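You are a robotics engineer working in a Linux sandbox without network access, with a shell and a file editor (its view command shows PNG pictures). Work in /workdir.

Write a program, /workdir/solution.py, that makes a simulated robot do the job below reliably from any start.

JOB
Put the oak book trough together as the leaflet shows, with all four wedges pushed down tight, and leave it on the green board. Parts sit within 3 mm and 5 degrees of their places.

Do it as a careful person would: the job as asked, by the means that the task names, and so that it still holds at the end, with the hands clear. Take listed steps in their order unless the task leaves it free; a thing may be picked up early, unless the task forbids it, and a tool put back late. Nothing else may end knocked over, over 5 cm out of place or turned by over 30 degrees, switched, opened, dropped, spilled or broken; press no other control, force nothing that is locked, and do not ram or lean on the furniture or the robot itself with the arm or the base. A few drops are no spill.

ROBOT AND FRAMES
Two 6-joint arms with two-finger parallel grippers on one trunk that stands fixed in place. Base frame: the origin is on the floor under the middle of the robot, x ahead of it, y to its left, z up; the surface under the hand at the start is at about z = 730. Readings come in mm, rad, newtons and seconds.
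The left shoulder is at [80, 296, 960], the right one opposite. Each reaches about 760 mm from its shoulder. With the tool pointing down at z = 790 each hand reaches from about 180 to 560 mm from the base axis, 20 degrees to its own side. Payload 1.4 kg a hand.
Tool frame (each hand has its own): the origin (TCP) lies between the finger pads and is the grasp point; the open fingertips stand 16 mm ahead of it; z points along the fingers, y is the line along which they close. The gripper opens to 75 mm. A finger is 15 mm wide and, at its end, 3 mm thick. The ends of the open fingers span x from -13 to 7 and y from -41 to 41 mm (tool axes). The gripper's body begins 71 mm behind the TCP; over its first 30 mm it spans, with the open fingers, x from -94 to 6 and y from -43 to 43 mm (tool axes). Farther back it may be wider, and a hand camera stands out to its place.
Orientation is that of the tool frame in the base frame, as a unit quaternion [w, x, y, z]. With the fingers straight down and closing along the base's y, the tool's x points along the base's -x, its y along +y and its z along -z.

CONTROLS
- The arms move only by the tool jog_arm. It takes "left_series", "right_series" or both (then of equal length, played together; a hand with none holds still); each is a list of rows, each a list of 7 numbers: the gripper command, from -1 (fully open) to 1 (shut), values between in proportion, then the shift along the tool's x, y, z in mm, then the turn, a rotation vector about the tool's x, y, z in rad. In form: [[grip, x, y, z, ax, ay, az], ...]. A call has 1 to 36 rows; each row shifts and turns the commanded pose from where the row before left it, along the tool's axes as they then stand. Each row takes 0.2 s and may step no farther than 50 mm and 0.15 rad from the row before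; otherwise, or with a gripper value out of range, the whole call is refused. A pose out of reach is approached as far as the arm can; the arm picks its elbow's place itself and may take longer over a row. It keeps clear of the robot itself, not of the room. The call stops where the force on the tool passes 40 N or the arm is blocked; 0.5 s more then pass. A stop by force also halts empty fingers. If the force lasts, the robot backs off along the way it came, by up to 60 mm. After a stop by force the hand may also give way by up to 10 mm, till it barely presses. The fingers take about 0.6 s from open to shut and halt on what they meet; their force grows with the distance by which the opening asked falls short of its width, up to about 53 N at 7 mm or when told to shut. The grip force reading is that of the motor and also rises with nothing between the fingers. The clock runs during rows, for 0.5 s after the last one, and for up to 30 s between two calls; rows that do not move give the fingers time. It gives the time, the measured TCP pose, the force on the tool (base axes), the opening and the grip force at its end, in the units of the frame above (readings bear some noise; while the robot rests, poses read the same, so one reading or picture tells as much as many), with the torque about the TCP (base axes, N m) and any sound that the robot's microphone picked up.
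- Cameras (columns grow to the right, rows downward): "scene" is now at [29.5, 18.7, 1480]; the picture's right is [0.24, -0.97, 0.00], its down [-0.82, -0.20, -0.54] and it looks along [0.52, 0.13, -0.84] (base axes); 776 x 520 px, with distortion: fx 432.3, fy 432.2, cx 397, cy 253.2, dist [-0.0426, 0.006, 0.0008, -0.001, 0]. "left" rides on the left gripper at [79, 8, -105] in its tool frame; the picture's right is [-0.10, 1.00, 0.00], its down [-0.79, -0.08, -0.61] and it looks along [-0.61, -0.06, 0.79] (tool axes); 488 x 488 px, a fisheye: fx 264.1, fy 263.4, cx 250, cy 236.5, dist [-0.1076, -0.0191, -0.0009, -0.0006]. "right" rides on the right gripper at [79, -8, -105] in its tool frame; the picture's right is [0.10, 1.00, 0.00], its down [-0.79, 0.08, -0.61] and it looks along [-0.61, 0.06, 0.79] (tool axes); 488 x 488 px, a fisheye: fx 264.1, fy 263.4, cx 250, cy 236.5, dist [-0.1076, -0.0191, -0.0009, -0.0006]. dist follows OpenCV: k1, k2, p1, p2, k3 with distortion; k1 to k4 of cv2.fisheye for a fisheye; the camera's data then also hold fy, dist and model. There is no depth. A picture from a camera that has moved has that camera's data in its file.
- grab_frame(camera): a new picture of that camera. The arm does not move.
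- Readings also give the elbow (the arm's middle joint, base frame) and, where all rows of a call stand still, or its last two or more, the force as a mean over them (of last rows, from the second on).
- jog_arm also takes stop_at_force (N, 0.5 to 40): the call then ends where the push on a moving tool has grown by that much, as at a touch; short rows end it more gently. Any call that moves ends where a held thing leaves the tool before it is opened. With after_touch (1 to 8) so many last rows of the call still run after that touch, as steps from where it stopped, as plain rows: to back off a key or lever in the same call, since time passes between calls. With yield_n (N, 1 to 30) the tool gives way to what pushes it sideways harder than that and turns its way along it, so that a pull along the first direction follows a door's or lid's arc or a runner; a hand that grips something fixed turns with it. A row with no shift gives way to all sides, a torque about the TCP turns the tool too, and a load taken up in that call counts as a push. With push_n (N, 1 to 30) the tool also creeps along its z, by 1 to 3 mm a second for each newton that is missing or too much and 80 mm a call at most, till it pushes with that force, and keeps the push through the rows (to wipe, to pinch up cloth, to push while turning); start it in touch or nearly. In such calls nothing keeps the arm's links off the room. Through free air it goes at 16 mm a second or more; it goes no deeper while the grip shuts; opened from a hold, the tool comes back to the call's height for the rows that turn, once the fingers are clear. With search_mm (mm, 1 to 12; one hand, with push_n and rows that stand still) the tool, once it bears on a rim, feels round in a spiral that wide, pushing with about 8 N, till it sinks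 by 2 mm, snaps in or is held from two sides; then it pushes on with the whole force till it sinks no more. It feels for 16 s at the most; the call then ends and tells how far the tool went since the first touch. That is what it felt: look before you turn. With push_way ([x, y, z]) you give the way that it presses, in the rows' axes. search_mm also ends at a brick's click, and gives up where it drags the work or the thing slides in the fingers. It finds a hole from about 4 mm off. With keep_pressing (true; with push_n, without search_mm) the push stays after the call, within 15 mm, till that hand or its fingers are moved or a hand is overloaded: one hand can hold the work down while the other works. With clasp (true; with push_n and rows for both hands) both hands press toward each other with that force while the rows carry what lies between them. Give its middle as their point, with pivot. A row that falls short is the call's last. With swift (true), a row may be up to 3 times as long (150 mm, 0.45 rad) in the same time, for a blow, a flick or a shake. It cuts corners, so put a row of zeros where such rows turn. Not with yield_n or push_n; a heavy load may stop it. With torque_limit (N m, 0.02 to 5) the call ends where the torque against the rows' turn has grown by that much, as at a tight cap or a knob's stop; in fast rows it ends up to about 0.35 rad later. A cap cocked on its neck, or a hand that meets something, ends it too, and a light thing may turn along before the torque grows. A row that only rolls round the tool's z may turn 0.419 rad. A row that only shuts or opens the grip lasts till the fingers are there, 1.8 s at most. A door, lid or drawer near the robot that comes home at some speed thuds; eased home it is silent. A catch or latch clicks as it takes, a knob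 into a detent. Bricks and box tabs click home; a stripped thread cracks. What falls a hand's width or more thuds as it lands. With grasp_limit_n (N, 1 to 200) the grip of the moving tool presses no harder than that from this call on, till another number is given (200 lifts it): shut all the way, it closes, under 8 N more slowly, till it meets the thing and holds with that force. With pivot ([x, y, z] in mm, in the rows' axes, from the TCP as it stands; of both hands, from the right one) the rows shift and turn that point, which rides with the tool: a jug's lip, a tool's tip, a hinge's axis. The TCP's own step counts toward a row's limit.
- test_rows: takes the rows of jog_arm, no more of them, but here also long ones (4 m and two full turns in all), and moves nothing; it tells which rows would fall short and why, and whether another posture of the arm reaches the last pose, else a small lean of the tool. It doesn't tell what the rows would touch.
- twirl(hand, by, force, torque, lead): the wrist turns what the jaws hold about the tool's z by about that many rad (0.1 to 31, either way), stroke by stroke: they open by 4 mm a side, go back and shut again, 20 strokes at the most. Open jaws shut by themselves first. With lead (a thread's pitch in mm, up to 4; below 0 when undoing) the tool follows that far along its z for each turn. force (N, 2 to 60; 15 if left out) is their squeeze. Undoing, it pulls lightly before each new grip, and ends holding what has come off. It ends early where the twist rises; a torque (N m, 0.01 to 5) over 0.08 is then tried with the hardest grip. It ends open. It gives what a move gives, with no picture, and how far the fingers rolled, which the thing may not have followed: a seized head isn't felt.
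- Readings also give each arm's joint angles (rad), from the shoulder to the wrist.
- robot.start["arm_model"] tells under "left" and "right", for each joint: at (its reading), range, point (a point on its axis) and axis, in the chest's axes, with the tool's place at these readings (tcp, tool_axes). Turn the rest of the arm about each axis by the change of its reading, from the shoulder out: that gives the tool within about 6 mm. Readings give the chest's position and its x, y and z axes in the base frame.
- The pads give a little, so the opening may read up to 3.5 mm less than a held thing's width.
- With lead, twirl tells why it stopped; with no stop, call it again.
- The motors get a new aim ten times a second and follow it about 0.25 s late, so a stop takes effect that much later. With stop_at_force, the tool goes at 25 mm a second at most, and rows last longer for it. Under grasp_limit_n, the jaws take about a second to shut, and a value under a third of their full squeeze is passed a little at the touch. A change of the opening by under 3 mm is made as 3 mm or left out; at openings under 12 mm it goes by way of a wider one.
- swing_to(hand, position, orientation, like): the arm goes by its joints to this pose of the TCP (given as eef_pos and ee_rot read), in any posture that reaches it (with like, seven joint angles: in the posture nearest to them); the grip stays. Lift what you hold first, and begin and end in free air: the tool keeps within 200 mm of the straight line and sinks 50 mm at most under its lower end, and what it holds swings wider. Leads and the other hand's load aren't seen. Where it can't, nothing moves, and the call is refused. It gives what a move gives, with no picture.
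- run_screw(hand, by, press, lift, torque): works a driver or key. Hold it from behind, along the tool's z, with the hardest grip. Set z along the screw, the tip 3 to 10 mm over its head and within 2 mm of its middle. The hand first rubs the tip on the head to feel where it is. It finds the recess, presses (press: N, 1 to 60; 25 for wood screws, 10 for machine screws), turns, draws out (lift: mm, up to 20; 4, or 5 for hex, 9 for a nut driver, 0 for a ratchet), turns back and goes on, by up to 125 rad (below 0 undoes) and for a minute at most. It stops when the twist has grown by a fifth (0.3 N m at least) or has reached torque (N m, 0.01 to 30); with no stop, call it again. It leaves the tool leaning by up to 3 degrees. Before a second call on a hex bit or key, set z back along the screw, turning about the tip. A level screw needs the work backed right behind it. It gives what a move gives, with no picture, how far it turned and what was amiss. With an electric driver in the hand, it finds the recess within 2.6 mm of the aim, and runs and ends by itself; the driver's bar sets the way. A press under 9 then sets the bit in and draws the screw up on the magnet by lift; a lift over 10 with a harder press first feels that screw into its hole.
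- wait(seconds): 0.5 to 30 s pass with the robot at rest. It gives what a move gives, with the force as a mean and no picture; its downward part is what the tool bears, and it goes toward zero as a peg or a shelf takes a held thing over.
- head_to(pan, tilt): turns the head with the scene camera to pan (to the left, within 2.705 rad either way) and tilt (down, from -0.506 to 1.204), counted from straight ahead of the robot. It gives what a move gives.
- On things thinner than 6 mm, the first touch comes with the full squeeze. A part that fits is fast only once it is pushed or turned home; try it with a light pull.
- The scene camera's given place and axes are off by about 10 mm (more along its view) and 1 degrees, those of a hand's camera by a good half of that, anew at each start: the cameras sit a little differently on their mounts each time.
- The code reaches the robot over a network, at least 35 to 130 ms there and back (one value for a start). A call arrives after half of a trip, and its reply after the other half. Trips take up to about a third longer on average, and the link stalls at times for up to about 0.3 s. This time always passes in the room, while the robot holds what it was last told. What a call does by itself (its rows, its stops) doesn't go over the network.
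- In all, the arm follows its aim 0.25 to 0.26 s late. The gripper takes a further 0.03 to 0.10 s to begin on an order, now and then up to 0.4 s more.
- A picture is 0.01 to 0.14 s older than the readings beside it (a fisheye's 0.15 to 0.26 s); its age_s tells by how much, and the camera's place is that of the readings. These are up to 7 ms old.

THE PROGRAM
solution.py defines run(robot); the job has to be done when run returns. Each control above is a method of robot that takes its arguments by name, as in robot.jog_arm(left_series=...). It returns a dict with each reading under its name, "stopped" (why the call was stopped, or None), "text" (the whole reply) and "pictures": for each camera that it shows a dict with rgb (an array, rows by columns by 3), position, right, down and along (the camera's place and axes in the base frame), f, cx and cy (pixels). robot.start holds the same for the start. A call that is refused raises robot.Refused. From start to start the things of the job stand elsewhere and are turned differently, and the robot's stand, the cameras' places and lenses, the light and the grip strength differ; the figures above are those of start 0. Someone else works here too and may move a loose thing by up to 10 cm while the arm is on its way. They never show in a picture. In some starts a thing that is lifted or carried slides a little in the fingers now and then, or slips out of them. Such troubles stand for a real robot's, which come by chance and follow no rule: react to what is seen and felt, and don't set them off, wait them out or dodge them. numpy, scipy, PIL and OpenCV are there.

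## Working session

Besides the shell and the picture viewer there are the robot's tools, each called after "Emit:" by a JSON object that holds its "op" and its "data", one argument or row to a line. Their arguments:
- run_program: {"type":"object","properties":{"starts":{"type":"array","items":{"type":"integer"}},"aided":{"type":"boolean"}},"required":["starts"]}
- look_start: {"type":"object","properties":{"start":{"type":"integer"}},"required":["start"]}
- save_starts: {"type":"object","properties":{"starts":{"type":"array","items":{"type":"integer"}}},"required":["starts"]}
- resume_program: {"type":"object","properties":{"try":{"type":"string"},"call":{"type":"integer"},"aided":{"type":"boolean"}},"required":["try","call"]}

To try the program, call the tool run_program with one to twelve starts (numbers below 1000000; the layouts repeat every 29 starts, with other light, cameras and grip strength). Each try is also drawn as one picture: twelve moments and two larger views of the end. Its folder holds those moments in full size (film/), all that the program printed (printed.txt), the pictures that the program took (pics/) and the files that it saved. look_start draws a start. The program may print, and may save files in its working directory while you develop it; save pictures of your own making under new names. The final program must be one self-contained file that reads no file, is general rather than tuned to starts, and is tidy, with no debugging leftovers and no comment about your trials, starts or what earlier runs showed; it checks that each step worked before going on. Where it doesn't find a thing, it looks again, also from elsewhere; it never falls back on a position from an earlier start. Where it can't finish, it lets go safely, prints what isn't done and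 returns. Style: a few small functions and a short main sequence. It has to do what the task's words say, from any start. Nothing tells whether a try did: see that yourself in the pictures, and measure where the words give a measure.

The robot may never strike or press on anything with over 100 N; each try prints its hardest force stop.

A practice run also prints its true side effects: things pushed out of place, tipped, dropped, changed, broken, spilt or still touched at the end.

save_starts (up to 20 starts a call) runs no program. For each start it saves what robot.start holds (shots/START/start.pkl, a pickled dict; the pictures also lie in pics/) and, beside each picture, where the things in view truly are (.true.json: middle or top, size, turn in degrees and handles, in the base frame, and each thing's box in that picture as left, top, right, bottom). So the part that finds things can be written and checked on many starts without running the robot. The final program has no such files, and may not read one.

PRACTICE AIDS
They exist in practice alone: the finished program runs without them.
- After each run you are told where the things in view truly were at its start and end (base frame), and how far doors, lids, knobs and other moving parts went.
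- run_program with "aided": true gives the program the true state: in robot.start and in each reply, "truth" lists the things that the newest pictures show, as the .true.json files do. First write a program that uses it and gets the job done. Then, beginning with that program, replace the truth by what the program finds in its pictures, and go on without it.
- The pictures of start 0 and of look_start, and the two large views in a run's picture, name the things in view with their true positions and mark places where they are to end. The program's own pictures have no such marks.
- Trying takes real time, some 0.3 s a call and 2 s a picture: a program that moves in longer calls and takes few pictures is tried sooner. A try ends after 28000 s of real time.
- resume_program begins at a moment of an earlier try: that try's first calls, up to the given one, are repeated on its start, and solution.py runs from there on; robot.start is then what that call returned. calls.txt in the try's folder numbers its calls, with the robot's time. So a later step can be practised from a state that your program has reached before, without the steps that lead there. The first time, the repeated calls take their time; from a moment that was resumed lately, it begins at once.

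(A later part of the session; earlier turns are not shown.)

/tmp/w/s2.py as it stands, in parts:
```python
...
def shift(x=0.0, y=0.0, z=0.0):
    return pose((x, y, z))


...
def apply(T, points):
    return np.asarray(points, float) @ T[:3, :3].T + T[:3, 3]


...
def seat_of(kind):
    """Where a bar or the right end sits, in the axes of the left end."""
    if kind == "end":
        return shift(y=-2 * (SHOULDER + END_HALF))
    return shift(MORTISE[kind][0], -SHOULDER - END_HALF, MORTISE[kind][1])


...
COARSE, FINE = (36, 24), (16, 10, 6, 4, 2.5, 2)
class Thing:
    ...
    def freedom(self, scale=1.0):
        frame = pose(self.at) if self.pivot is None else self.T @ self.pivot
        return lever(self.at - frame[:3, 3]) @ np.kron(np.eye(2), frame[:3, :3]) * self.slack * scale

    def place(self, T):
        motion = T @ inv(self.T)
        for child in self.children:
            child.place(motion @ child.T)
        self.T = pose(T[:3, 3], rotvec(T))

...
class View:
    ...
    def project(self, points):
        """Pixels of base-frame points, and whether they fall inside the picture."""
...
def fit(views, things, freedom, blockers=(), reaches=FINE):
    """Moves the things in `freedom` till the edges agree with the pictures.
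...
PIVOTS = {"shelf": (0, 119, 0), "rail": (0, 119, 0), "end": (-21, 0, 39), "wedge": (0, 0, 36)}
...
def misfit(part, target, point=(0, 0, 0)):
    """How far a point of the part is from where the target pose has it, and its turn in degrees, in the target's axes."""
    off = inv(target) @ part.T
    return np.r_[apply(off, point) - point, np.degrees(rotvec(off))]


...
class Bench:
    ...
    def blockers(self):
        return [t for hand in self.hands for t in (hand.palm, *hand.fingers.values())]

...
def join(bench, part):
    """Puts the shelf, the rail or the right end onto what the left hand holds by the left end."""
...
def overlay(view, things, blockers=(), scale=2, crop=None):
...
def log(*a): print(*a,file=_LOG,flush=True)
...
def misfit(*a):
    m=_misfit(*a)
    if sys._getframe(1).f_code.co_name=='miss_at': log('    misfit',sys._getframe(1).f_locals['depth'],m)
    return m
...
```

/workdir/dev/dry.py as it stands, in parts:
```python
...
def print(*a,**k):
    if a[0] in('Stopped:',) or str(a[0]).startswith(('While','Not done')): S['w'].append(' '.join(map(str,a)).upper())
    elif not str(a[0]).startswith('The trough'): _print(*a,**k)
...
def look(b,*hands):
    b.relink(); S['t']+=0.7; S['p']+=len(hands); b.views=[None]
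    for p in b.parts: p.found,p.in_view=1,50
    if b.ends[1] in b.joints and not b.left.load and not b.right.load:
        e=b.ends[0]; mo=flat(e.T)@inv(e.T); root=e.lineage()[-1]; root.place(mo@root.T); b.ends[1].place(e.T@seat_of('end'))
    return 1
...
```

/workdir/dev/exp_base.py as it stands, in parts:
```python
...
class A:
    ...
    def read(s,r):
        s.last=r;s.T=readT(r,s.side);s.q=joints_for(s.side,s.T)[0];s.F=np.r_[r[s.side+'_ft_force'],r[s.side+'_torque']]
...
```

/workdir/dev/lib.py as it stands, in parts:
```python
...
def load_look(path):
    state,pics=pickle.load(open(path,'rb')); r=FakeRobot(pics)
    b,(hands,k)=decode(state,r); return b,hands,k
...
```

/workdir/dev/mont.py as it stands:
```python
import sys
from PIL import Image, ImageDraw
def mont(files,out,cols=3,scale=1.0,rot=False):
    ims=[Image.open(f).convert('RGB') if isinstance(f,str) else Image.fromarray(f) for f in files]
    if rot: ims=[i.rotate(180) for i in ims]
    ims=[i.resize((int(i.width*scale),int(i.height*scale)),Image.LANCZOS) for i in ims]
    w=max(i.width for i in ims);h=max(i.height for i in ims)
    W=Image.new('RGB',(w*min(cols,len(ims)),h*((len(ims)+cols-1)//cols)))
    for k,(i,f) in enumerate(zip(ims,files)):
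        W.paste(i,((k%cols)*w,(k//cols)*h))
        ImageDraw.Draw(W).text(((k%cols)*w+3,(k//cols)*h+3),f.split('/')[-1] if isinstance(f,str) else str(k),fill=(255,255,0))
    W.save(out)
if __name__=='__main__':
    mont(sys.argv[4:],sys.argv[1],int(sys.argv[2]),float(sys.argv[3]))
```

```bash
cd /workdir; awk '/start_wedge left hand rail/{f=1} f' runs/044_start152/log.txt | cut -c1-180 | head -64
```

```text
start_wedge left hand rail
  look 110 t=644 (0.3s) 0.89 l[-0.1  1.2  0.4  0.2 -0.3 -0.2] s0.94/70 r0.86/66 e0.65/48 e0.90/157 b0.60/15 w0.88/17 w0.98/54
       tilt 8.0 s L0.5 [-1.5  7.8] r L0.9 [  3.3 -13.6] ws+1 -1.7
feed wedge [0. 0.] (0, 0, 0) 
  look 111 t=646 (0.2s) 0.91 l[-0.2  0.4  0.2 -0.1 -0.2  0. ] s0.95/64 r0.64/33 e0.76/41 e0.94/178 b0.83/12 w0.94/18 w0.94/54
       tilt 7.8 s L0.4 [-2.3  6.6] r L0.8 [  2.9 -13.3] ws+1 -1.6
    misfit -3 [-1.73  5.35  7.17 -0.1   0.24 -0.07]
    aim -3 3.0 2s [ 0.5  1.2 -0.2 -0.1  0.4 -0.4]
    aim -3 0.5 6s [ 0.4  1.5 -0.1 -0.2  0.5 -0.4]
  look 112 t=655 (0.2s) 0.90 l[-0.1 -0.8 -0.1  0.1  0.1 -0. ] s0.98/54 r0.58/36 e0.81/43 e0.91/173 b1.00/13 w0.78/18 w0.94/54
       tilt 7.7 s L0.3 [-3.   5.8] r L0.8 [  2.4 -13. ] ws+1 -1.6
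    misfit -3 [-0.03  0.88 -0.52 -0.    0.53 -0.35]
    aim 3.5 0.6 5s [ 0.1 -0.2  1.8  0.3  0.3 -1.4]
    push 2.0 moved [0.41 0.47 0.53] 
  look 113 t=667 (0.2s) 0.91 l[0.5 0.8 0.3 0.  0.1 0.1] s0.95/55 r0.73/59 e0.86/43 e0.92/185 b1.00/14 w0.61/18 w0.96/47
       tilt 7.7 s L0.2 [-2.3  5.7] r L0.8 [ -1.1 -13. ] ws+1 -1.6
    misfit 0 [ 0.5   1.43 -1.03  0.34  0.22 -0.33]
    push 3.5 moved [ 0.3   0.36 -0.57] 
  look 114 t=674 (0.2s) 0.91 l[ 0.3 -0.3  0.2 -0.   0.  -0.1] s0.94/53 r0.71/59 e0.79/43 e0.95/183 b1.00/14 w0.74/19 w0.94/47
       tilt 7.7 s L0.1 [-2.3  6. ] r L0.8 [ -2.1 -12.8] ws+1 -1.6
    misfit 0 [ 0.65  1.55 -1.35  0.42  0.17 -0.13]
    push 5.0 moved [ 0.32  0.93 -0.77] 
  look 115 t=682 (0.2s) 0.91 l[ 0.  -0.1 -0.1 -0.1  0.1 -0. ] s0.96/53 r0.56/34 e0.77/43 e0.94/185 b1.00/14 w0.67/18 w0.93/46
       tilt 7.6 s L0.1 [-2.4  5.8] r L0.9 [ -2.8 -12.8] ws+1 -1.6
    misfit 0 [ 0.52  1.54 -2.13  0.45  0.14 -0.01]
    aim -6 3.0 1s [-0.7  0.7  1.5 -0.5 -0.5  0.4]
  FED wedge False
feed wedge [0. 0.] (0, 0, 0) 
  look 116 t=683 (0.2s) 0.92 l[-0.4 -0.5 -0.2  0.1 -0.  -0.1] s0.98/61 r0.67/36 e0.87/47 e0.94/175 b1.00/12 w0.63/19 w0.91/54
       tilt 7.5 s L0.1 [-2.5  5.3] r L0.9 [ -3.1 -12.8] ws+1 -1.6
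    misfit -3 [-0.99  0.06  4.1  -0.26 -0.52  0.23]
    aim -3 3.0 1s [-0.1  1.1 -1.8  0.1 -0.2  0.1]
    aim -3 0.5 6s [ 0.1  0.7 -1.5 -0.  -0.4 -0.2]
  look 117 t=690 (0.2s) 0.91 l[ 0.1 -0.  -0.3 -0.1  0.   0.1] s0.95/58 r0.60/35 e0.87/46 e0.92/172 b1.00/13 w0.68/19 w0.96/54
       tilt 7.6 s L0.1 [-2.9  5.7] r L0.8 [ -2.9 -12.6] ws+1 -1.6
    misfit -3 [ 0.15  0.68 -1.8  -0.07 -0.4  -0.24]
    aim 3.5 0.6 5s [ 0.3  0.3  1.7  0.  -0.3 -0.7]
    push 2.0 moved [0.75 0.34 0.08] 
  look 118 t=703 (0.2s) 0.90 l[ 0.1  0.1  0.6  0.1 -0.1  0.1] s0.94/53 r0.52/33 e0.84/45 e0.93/150 b1.00/15 w0.58/19 w0.94/47
       tilt 7.6 s L0.0 [-3.   6.2] r L0.9 [ -3.8 -12.6] ws+1 -1.6
    misfit 0 [ 1.18  1.1  -1.11 -0.06 -0.45 -0.24]
    push 3.5 moved [-0.47 -1.33  0.16] 
  look 119 t=710 (0.2s) 0.92 l[ 0.4  0.8 -0.2  0.  -0.1  0.2] s0.98/53 r0.55/33 e0.91/44 e0.94/152 b1.00/15 w0.50/18 w0.98/47
       tilt 7.6 s L0.0 [-3.1  6.3] r L0.9 [ -4.  -12.6] ws+1 -1.6
    misfit 0 [ 1.3   1.16 -1.23 -0.1  -0.48 -0.13]
    push 5.0 moved [ 0.65  1.25 -1.06] 
  look 120 t=717 (0.2s) 0.91 l[-0.2 -0.8  0.4 -0.   0.  -0.1] s0.94/52 r0.57/35 e0.87/47 e0.92/150 b1.00/15 w0.72/18 w1.00/46
       tilt 7.7 s L0.0 [-2.8  7. ] r L0.9 [ -4.3 -12.6] ws+1 -1.6
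    misfit 0 [ 1.24  1.31 -1.86 -0.2  -0.49 -0.06]
    aim -6 3.0 2s [-0.  -0.   1.6 -0.4 -0.8  0.5]
  FED wedge False
feed wedge [-1.12  0.  ] (0, 0, 0) 
  look 121 t=719 (0.2s) 0.92 l[ 0.3  0.4 -0.7 -0.  -0.   0. ] s0.98/59 r0.74/35 e0.92/49 e0.94/177 b0.92/13 w0.58/19 w0.93/54
       tilt 7.6 s L0.1 [-3.2  6.1] r L0.9 [ -4.8 -12.6] ws+1 -1.6
    misfit -3 [ 1.48  0.15  3.77 -0.3  -0.85  0.6 ]
    aim -3 3.0 1s [-2.1 -0.   1.5 -0.1 -0.1  0.3]
    aim -3 0.5 2s [-0.3  0.1  1.3 -0.1 -0.7 -0.1]
  look 122 t=722 (0.2s) 0.91 l[-0.1  0.2  0.   0.1  0.   0. ] s0.96/56 r0.60/35 e0.88/48 e0.91/172 b1.00/13 w0.61/18 w0.96/54
       tilt 7.5 s L0.1 [-3.3  6. ] r L1.0 [ -5.3 -12.7] ws+1 -1.6
    misfit -3 [-0.34  0.4   1.26  0.05 -0.73  0.03]
    aim 3.5 0.6 5s [-0.5  0.   1.6  0.2 -0.6 -0.8]
    push 2.0 moved [0.55 0.58 0.24] 
  look 123 t=735 (0.2s) 0.91 l[ 0.2  0.1  0.4  0.  -0.  -0.1] s0.96/53 r0.51/35 e0.86/42 e0.95/186 b0.87/15 w0.70/20 w0.92/49
       tilt 7.6 s L0.1 [-3.2  6.8] r L1.0 [ -5.8 -12.8] ws+1 -1.6
```

```bash
cd /workdir; r=runs/044_start152; python3 dev/mont.py /tmp/m.jpg 2 0.75 $r/v110_left.jpg $r/v113_left.jpg $r/v120_left.jpg $r/v160_left.jpg; grep -E "trough (rail|shelf|end)" $r/truth.txt | awk '$2>490 && $2<760' | cut -c1-80 | head -30
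```

```text
87 503.8 trough shelf [401.  50. 767.] [328.0, 58.0, 18.0] -80.0
87 503.8 trough rail [469.  53. 823.] [328.0, 18.0, 44.0] -79.0
87 503.8 trough end [401. 166. 809.] [18.0, 140.0, 135.0] -80.0
112 654.8 trough shelf [401.  49. 767.] [328.0, 58.0, 18.0] -80.0
113 667.2 trough rail [468.  52. 824.] [328.0, 18.0, 44.0] -80.0
115 681.7 trough rail [468.  52. 827.] [328.0, 18.0, 44.0] -80.0
116 683.0 trough rail [468.  52. 823.] [328.0, 18.0, 44.0] -80.0
118 702.6 trough rail [467.  52. 823.] [328.0, 18.0, 44.0] -80.0
119 709.7 trough rail [467.  52. 824.] [328.0, 18.0, 44.0] -80.0
120 716.9 trough rail [467.  51. 826.] [328.0, 18.0, 44.0] -80.0
121 719.2 trough rail [467.  51. 823.] [328.0, 18.0, 44.0] -80.0
124 741.8 trough rail [467.  51. 824.] [328.0, 18.0, 44.0] -81.0
124 741.8 trough end [402. 166. 809.] [18.0, 140.0, 135.0] -80.0
125 748.9 trough rail [467.  51. 825.] [328.0, 18.0, 44.0] -80.0
```

View /tmp/m.jpg

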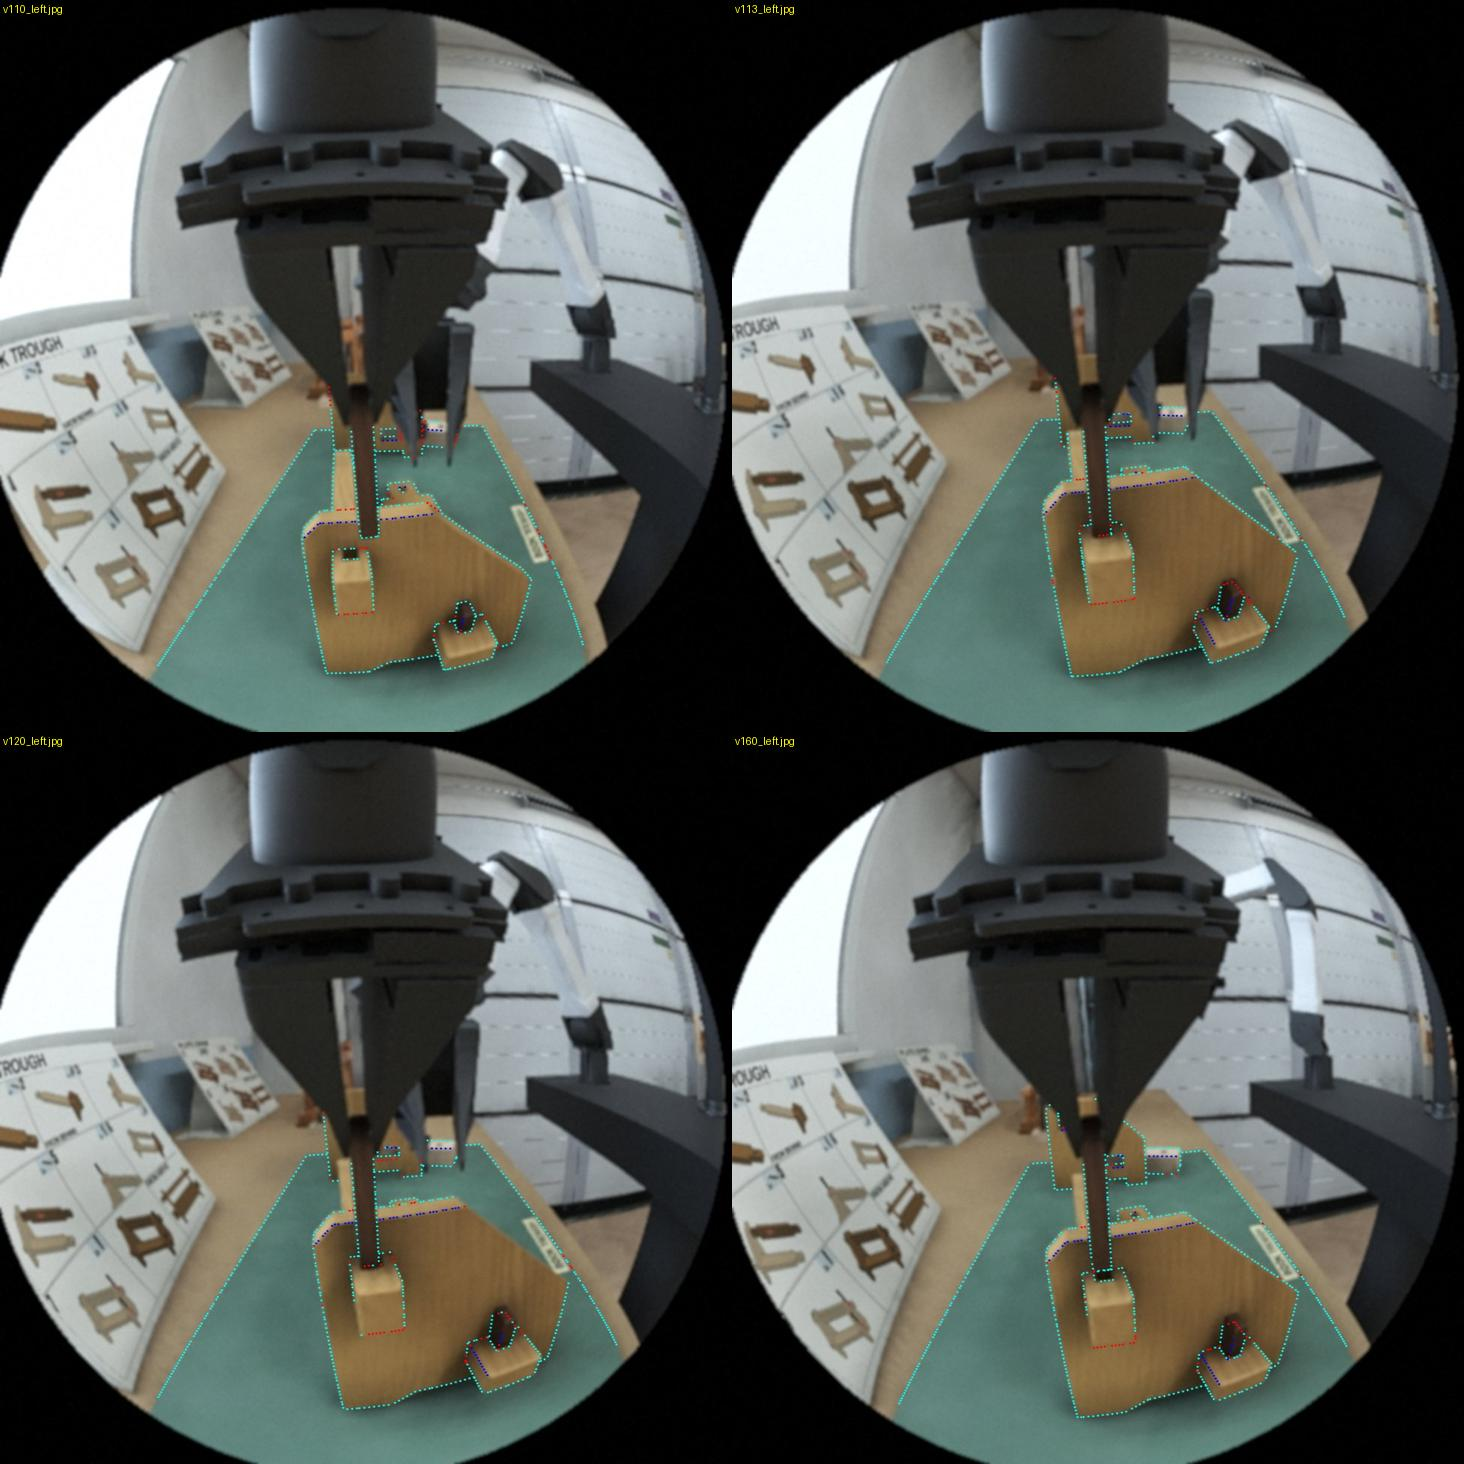

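```bash
cd /workdir; cat > /tmp/h20.py <<'E'
import glob,re,collections,numpy as np
np.set_printoptions(precision=2,suppress=True,linewidth=200)
seqs=[]; rec=[]
for r in sorted(glob.glob('runs/03[4-9]_*')+glob.glob('runs/04*_*')):
    try: L=open(r+'/log.txt').read().split('\n')
    except: continue
    cur=None
    for l in L:
        m=re.match(r'start_wedge (\w+) hand (\w+)',l)
        if m: cur=dict(run=r[5:],side=1 if m[1]=='left' else -1,bar=m[2],tries=[]); seqs.append(cur); t=None
        elif cur is None: continue
        elif m:=re.match(r'feed wedge \[([^\]]*)\]',l): t=dict(aside=np.array(m[1].split(),float)*(1,cur['side']),m=[],pre=None); cur['tries'].append(t)
        elif (m:=re.match(r'\s+misfit (-?\d) \[([^\]]*)\]',l)) and t is not None:
            v=np.array(m[2].split(),float)*(1,cur['side'],1,cur['side'],1,1)
            if m[1]=='0': t['m'].append(v)
            else: t['pre']=v
        elif (m:=re.match(r'\s+FED wedge (\w+)',l)) and t is not None: t['ok']=m[1]=='True'; t=None
        elif l.startswith(('drive','PRINT')): cur=None
print(len(seqs),collections.Counter((s['side'],s['bar'],min(len(s['tries']),4)) for s in seqs))
for s in seqs:
    if len(s['tries'])>2: print(s['run'],s['side'],s['bar'],' | '.join('%s%s'%(t['m'][0][:3].round(1) if t['m'] else '', 'OK' if t.get('ok') else '') for t in s['tries']))
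for side in(1,-1):
  for bar in('shelf','rail'):
    F=np.array([t['m'][0] for s in seqs if (s['side'],s['bar'])==(side,bar) for t in s['tries'][:1] if t['m'] and (not t.get('ok') or len(t['m'])>1)])
    G=np.array([t['m'][0] for s in seqs if (s['side'],s['bar'])==(side,bar) for t in s['tries'][:1] if t['m'] and t.get('ok') and len(t['m'])==1])
    print(side,bar,'stuck',len(F),F.mean(0)[:4],F.std(0)[:3],'in',len(G),G.mean(0)[:4],G.std(0)[:3])
E
python3 /tmp/h20.py
```

```text
241 Counter({(1, 'rail', 1): 62, (1, 'shelf', 1): 60, (-1, 'rail', 1): 45, (-1, 'shelf', 1): 39, (-1, 'shelf', 2): 8, (1, 'shelf', 2): 7, (1, 'shelf', 0): 4, (-1, 'shelf', 3): 4, (-1, 'rail', 2): 4, (1, 'rail', 4): 4, (1, 'shelf', 3): 2, (1, 'rail', 2): 1, (-1, 'shelf', 4): 1})
037_start100 -1 shelf [  9.    1.9 -35.4] | [  0.6  12.1 -10.4] | 
039_start115 1 shelf [ 1.6 -1.2 -0.2] | [ 2.4 -1.6 -0.3] | [-0.3 -0.3 -1.6]OK
039_start115 -1 shelf [ 6.7 -3.4  0.5] | [ 7.6 -2.8  0.5] | [-0.6  1.7 -5.1]OK
040_start122 1 shelf [ 5.4 -2.2  0.1] | [ 6.1 -2.9 -0.2] | [-0.4 -0.7 -6.3]OK
040_start124 -1 shelf [ 6.7 -1.3  1. ] | [ 5.5 -0.9  1. ] | [-0.6  2.6 -3.9]OK
042_start143 1 rail [ 7.  -1.1 -1.3] | [ 5.8  0.3 -1.2] | [ 5.2 -0.3 -1.4] | [-0.7  0.7 -1.2] | [10.7  0.6 -1.6] | [ 5.5 -1.2 -1.8]
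042_start143 1 rail [ 4.2 -0.2 -1.5] | [ 3.3  0.3 -1.4] | [ 0.3  0.5 -1.6] | [ 2.6  1.  -1.5] | [ 8.8  1.7 -1.6] | [ 7.2 -0.2 -2. ]
044_start152 1 rail [ 0.5  1.4 -1. ] | [ 1.2  1.1 -1.1] | [-1.   1.  -1.2] | [ 4.2  1.  -1.3] | [ 1.2  1.  -1.3] | [ 4.   0.8 -1.3]
044_start152 1 rail [ 1.   2.  -1.3] | [ 0.7  1.6 -1.2] | [ 0.   1.6 -1.1] | [ 0.9  1.3 -1.3] | [ 2.3  1.1 -1.3] | [ 2.1  0.7 -1.2]
044_start155 -1 shelf [11.4 -0.6  0.8] | [ 8.2 -1.3  0.6] | [ 6.8 -3.1  0.4] | [10.5 -0.6  0.7] | [ 9.9 -0.9  0.6] | [ 8.6 -3.5  0.3]
044_start155 -1 shelf [10.  -0.5  0.8] | [ 8.3 -1.6  0.7] | [-0.6  0.1 -3.8]OK
1 shelf stuck 20 [ 1.71 -0.28 -1.12  0.09] [3.12 1.53 1.55] in 49 [-0.54  0.91 -6.71  0.82] [0.43 1.05 1.57]
1 rail stuck 7 [ 2.43 -0.25 -1.57  0.12] [2.95 1.48 0.71] in 60 [-0.59  0.36 -6.97  1.19] [0.39 1.14 1.95]
-1 shelf stuck 16 [ 5.44 -0.92 -2.25  0.37] [3.63 1.95 8.7 ] in 35 [-0.35  1.98 -5.51  1.31] [0.36 0.52 1.14]
-1 rail stuck 5 [ 7.16 -0.96 -0.14  0.53] [4.21 1.36 0.75] in 44 [-0.21  2.27 -6.7   1.26] [0.26 0.86 1.59]
```

```bash
cd /workdir; cat dev/lib.py | head -60; grep -n "def fit" -A48 src/c_see.py
```

```text
import glob, pickle, sys, json, time
sys.path.insert(0,'/workdir/dev')
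from mont import mont
for _f in sorted(glob.glob('/workdir/src/[a-y]_*.py'))+['/workdir/dev/dbg.py','/workdir/dev/calib.py']:
    exec(compile(open(_f).read(),_f,'exec'))
def truth_things(tr):
    out=[]
    for t in tr:
        k={'green board':'board','trough shelf':'shelf','trough rail':'rail','trough end':'end','dark wedge':'wedge','wedge block':'block'}.get(t['name'])
        if k:
            c=np.array(t.get('centre',t.get('top')),float); c[2]={'board':740,'shelf':749,'rail':762,'end':740,'wedge':745,'block':740}[k]
            out.append(Thing(k,pose(c,[0,0,np.radians(t['yaw']+90)]),SHAPES[k]))
    return out
class FakeRobot:
    def __init__(s,pics): s.pics={n:{**p,'rgb':cv2.imdecode(p['rgb'],1)} for n,p in pics}
    def grab_frame(s,camera): return {'pictures':s.pics}
def load_look(path):
    state,pics=pickle.load(open(path,'rb')); r=FakeRobot(pics)
    b,(hands,k)=decode(state,r); return b,hands,k
def draw(b,hands,out='/tmp/a.png',scale=2,crop=None):
    ims=[overlay(b.view(getattr(h,'camera',h)),[b.board]+b.parts,b.blockers(),scale)[::-1,::-1] for h in hands]
    if crop: ims=[im[crop[1]*scale:crop[3]*scale,crop[0]*scale:crop[2]*scale] for im in ims]
    mont([np.ascontiguousarray(i) for i in ims],out,2)
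186:def fit(views, things, freedom, blockers=(), reaches=FINE):
187-    """Moves the things in `freedom` till the edges agree with the pictures.
188-
189-    Notes on each thing how much of its outline is in view and what share of that was found; gives the share over all."""
190-    free = list(freedom)
191-    total = np.zeros(6 * len(free))
192-    for reach in reaches:
193-        for _ in range(4):
194-            J, miss, weight, tally = edge_misses(views, things, freedom, blockers, reach)
195-            step = np.zeros(len(total))
196-            for scale in reach * np.array([0.8, 0.5, 0.35, 0.25]):
197-                w = weight / (1 + ((miss - J @ step) / scale) ** 2) ** 2 / (reach / 2) ** 2
198-                step = np.linalg.solve(J.T @ (J * w[:, None]) + np.eye(len(step)), J.T @ (w * miss) - total)
199-            total += step
200-            for f, change in zip(free, step.reshape(-1, 6)):
201-                f.place(moved(f.T, freedom[f] @ change))
202-            if np.abs(J @ step).max(initial=0) < reach / 4:
203-                break
204-    for thing, (found, seen) in tally.items():
205-        thing.found, thing.in_view = found / max(seen, 1), seen
206-    found, seen = sum(tally.values())
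207-    return found / max(seen, 1)
208-
209-
210-def best_fit(views, things, thing, seeds, scale, blockers, passes=(COARSE, FINE), enough=0.85):
211-    """Fits one thing from several first guesses and keeps the best."""
212-    results = []
213-    for seed in seeds:
214-        thing.place(seed)
215-        shares = [fit(views, things, {thing: thing.freedom(scale)}, blockers, reaches) for reaches in passes]
216-        results.append((shares[-1] * min(1, sum(t.in_view for t in things) / 10), thing.T))
217-        if results[-1][0] > enough:
218-            break
219-    share, T = max(results, key=lambda r: r[0])
220-    thing.place(T)
221-    return share
```

```bash
cd /workdir; cat > /tmp/t50.py <<'E'
exec(open('/workdir/dev/lib.py').read())
np.set_printoptions(precision=2,suppress=True,linewidth=200)
ims=[]
for k in (110,111,160):
    b,hands,_=load_look('runs/044_start152/k%03d.pkl'%k); b.look(*hands)
    v=b.views[0]; rail=b.rail; T0=rail.T
    others=[p for p in b.parts if p is not rail]+b.blockers()
    for dy in (0,-2,-4,-6,-8):
        rail.place(T0@shift(y=dy)); fit([v],[rail],{rail:rail.freedom()},others,FINE[-3:])
        print(k,dy,'%.2f/%d'%(rail.found,rail.in_view),misfit(rail,b.ends[0].T@seat_of('rail'),PIVOTS['rail']))
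    rail.place(T0)
    px,_=v.project(apply(rail.T,np.array([[0,140,10.]]))); u,w=px[0].astype(int)
    raw=v.lens['rgb'][w-45:w+45,u-45:u+45]; ims.append(np.ascontiguousarray(cv2.resize(raw,None,fx=6,fy=6,interpolation=cv2.INTER_CUBIC)[::-1,::-1]))
    o=overlay(v,[b.board]+b.parts,b.blockers(),6)[(w-45)*6:(w+45)*6,(u-45)*6:(u+45)*6]; ims.append(np.ascontiguousarray(o[::-1,::-1]))
mont(ims[::2]+ims[1::2],'/tmp/a.png',3)
E
python3 /tmp/t50.py
```

```text
110 0 0.86/66 [ 0.08 -0.75  0.03  2.73 -0.24  0.6 ]
110 -2 0.86/64 [ 0.1  -2.75 -0.07  2.79 -0.24  0.6 ]
110 -4 0.80/60 [ 0.12 -4.76 -0.16  2.74 -0.24  0.58]
110 -6 0.81/59 [ 0.14 -6.77 -0.26  2.75 -0.24  0.6 ]
110 -8 0.81/58 [ 0.16 -8.77 -0.36  2.74 -0.24  0.59]
111 0 0.64/33 [ 0.07 -0.73  0.06  2.68 -0.25  0.52]
111 -2 0.52/33 [ 0.09 -2.73 -0.04  2.69 -0.25  0.56]
111 -4 0.56/32 [ 0.11 -4.72 -0.13  2.7  -0.25  0.67]
111 -6 0.56/32 [ 0.13 -6.7  -0.23  2.69 -0.24  0.73]
111 -8 0.55/31 [ 0.15 -8.71 -0.32  2.69 -0.25  0.7 ]
160 0 0.66/35 [-0.09 -2.18  0.17  2.62 -0.35 -1.87]
160 -2 0.65/34 [-0.16 -4.09  0.07  2.58 -0.35 -1.7 ]
160 -4 0.55/33 [-0.21 -6.09 -0.02  2.62 -0.34 -1.56]
160 -6 0.59/34 [-0.29 -8.08 -0.11  2.59 -0.35 -1.61]
160 -8 0.28/32 [ -0.35 -10.12  -0.2    2.6   -0.35  -1.75]
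```

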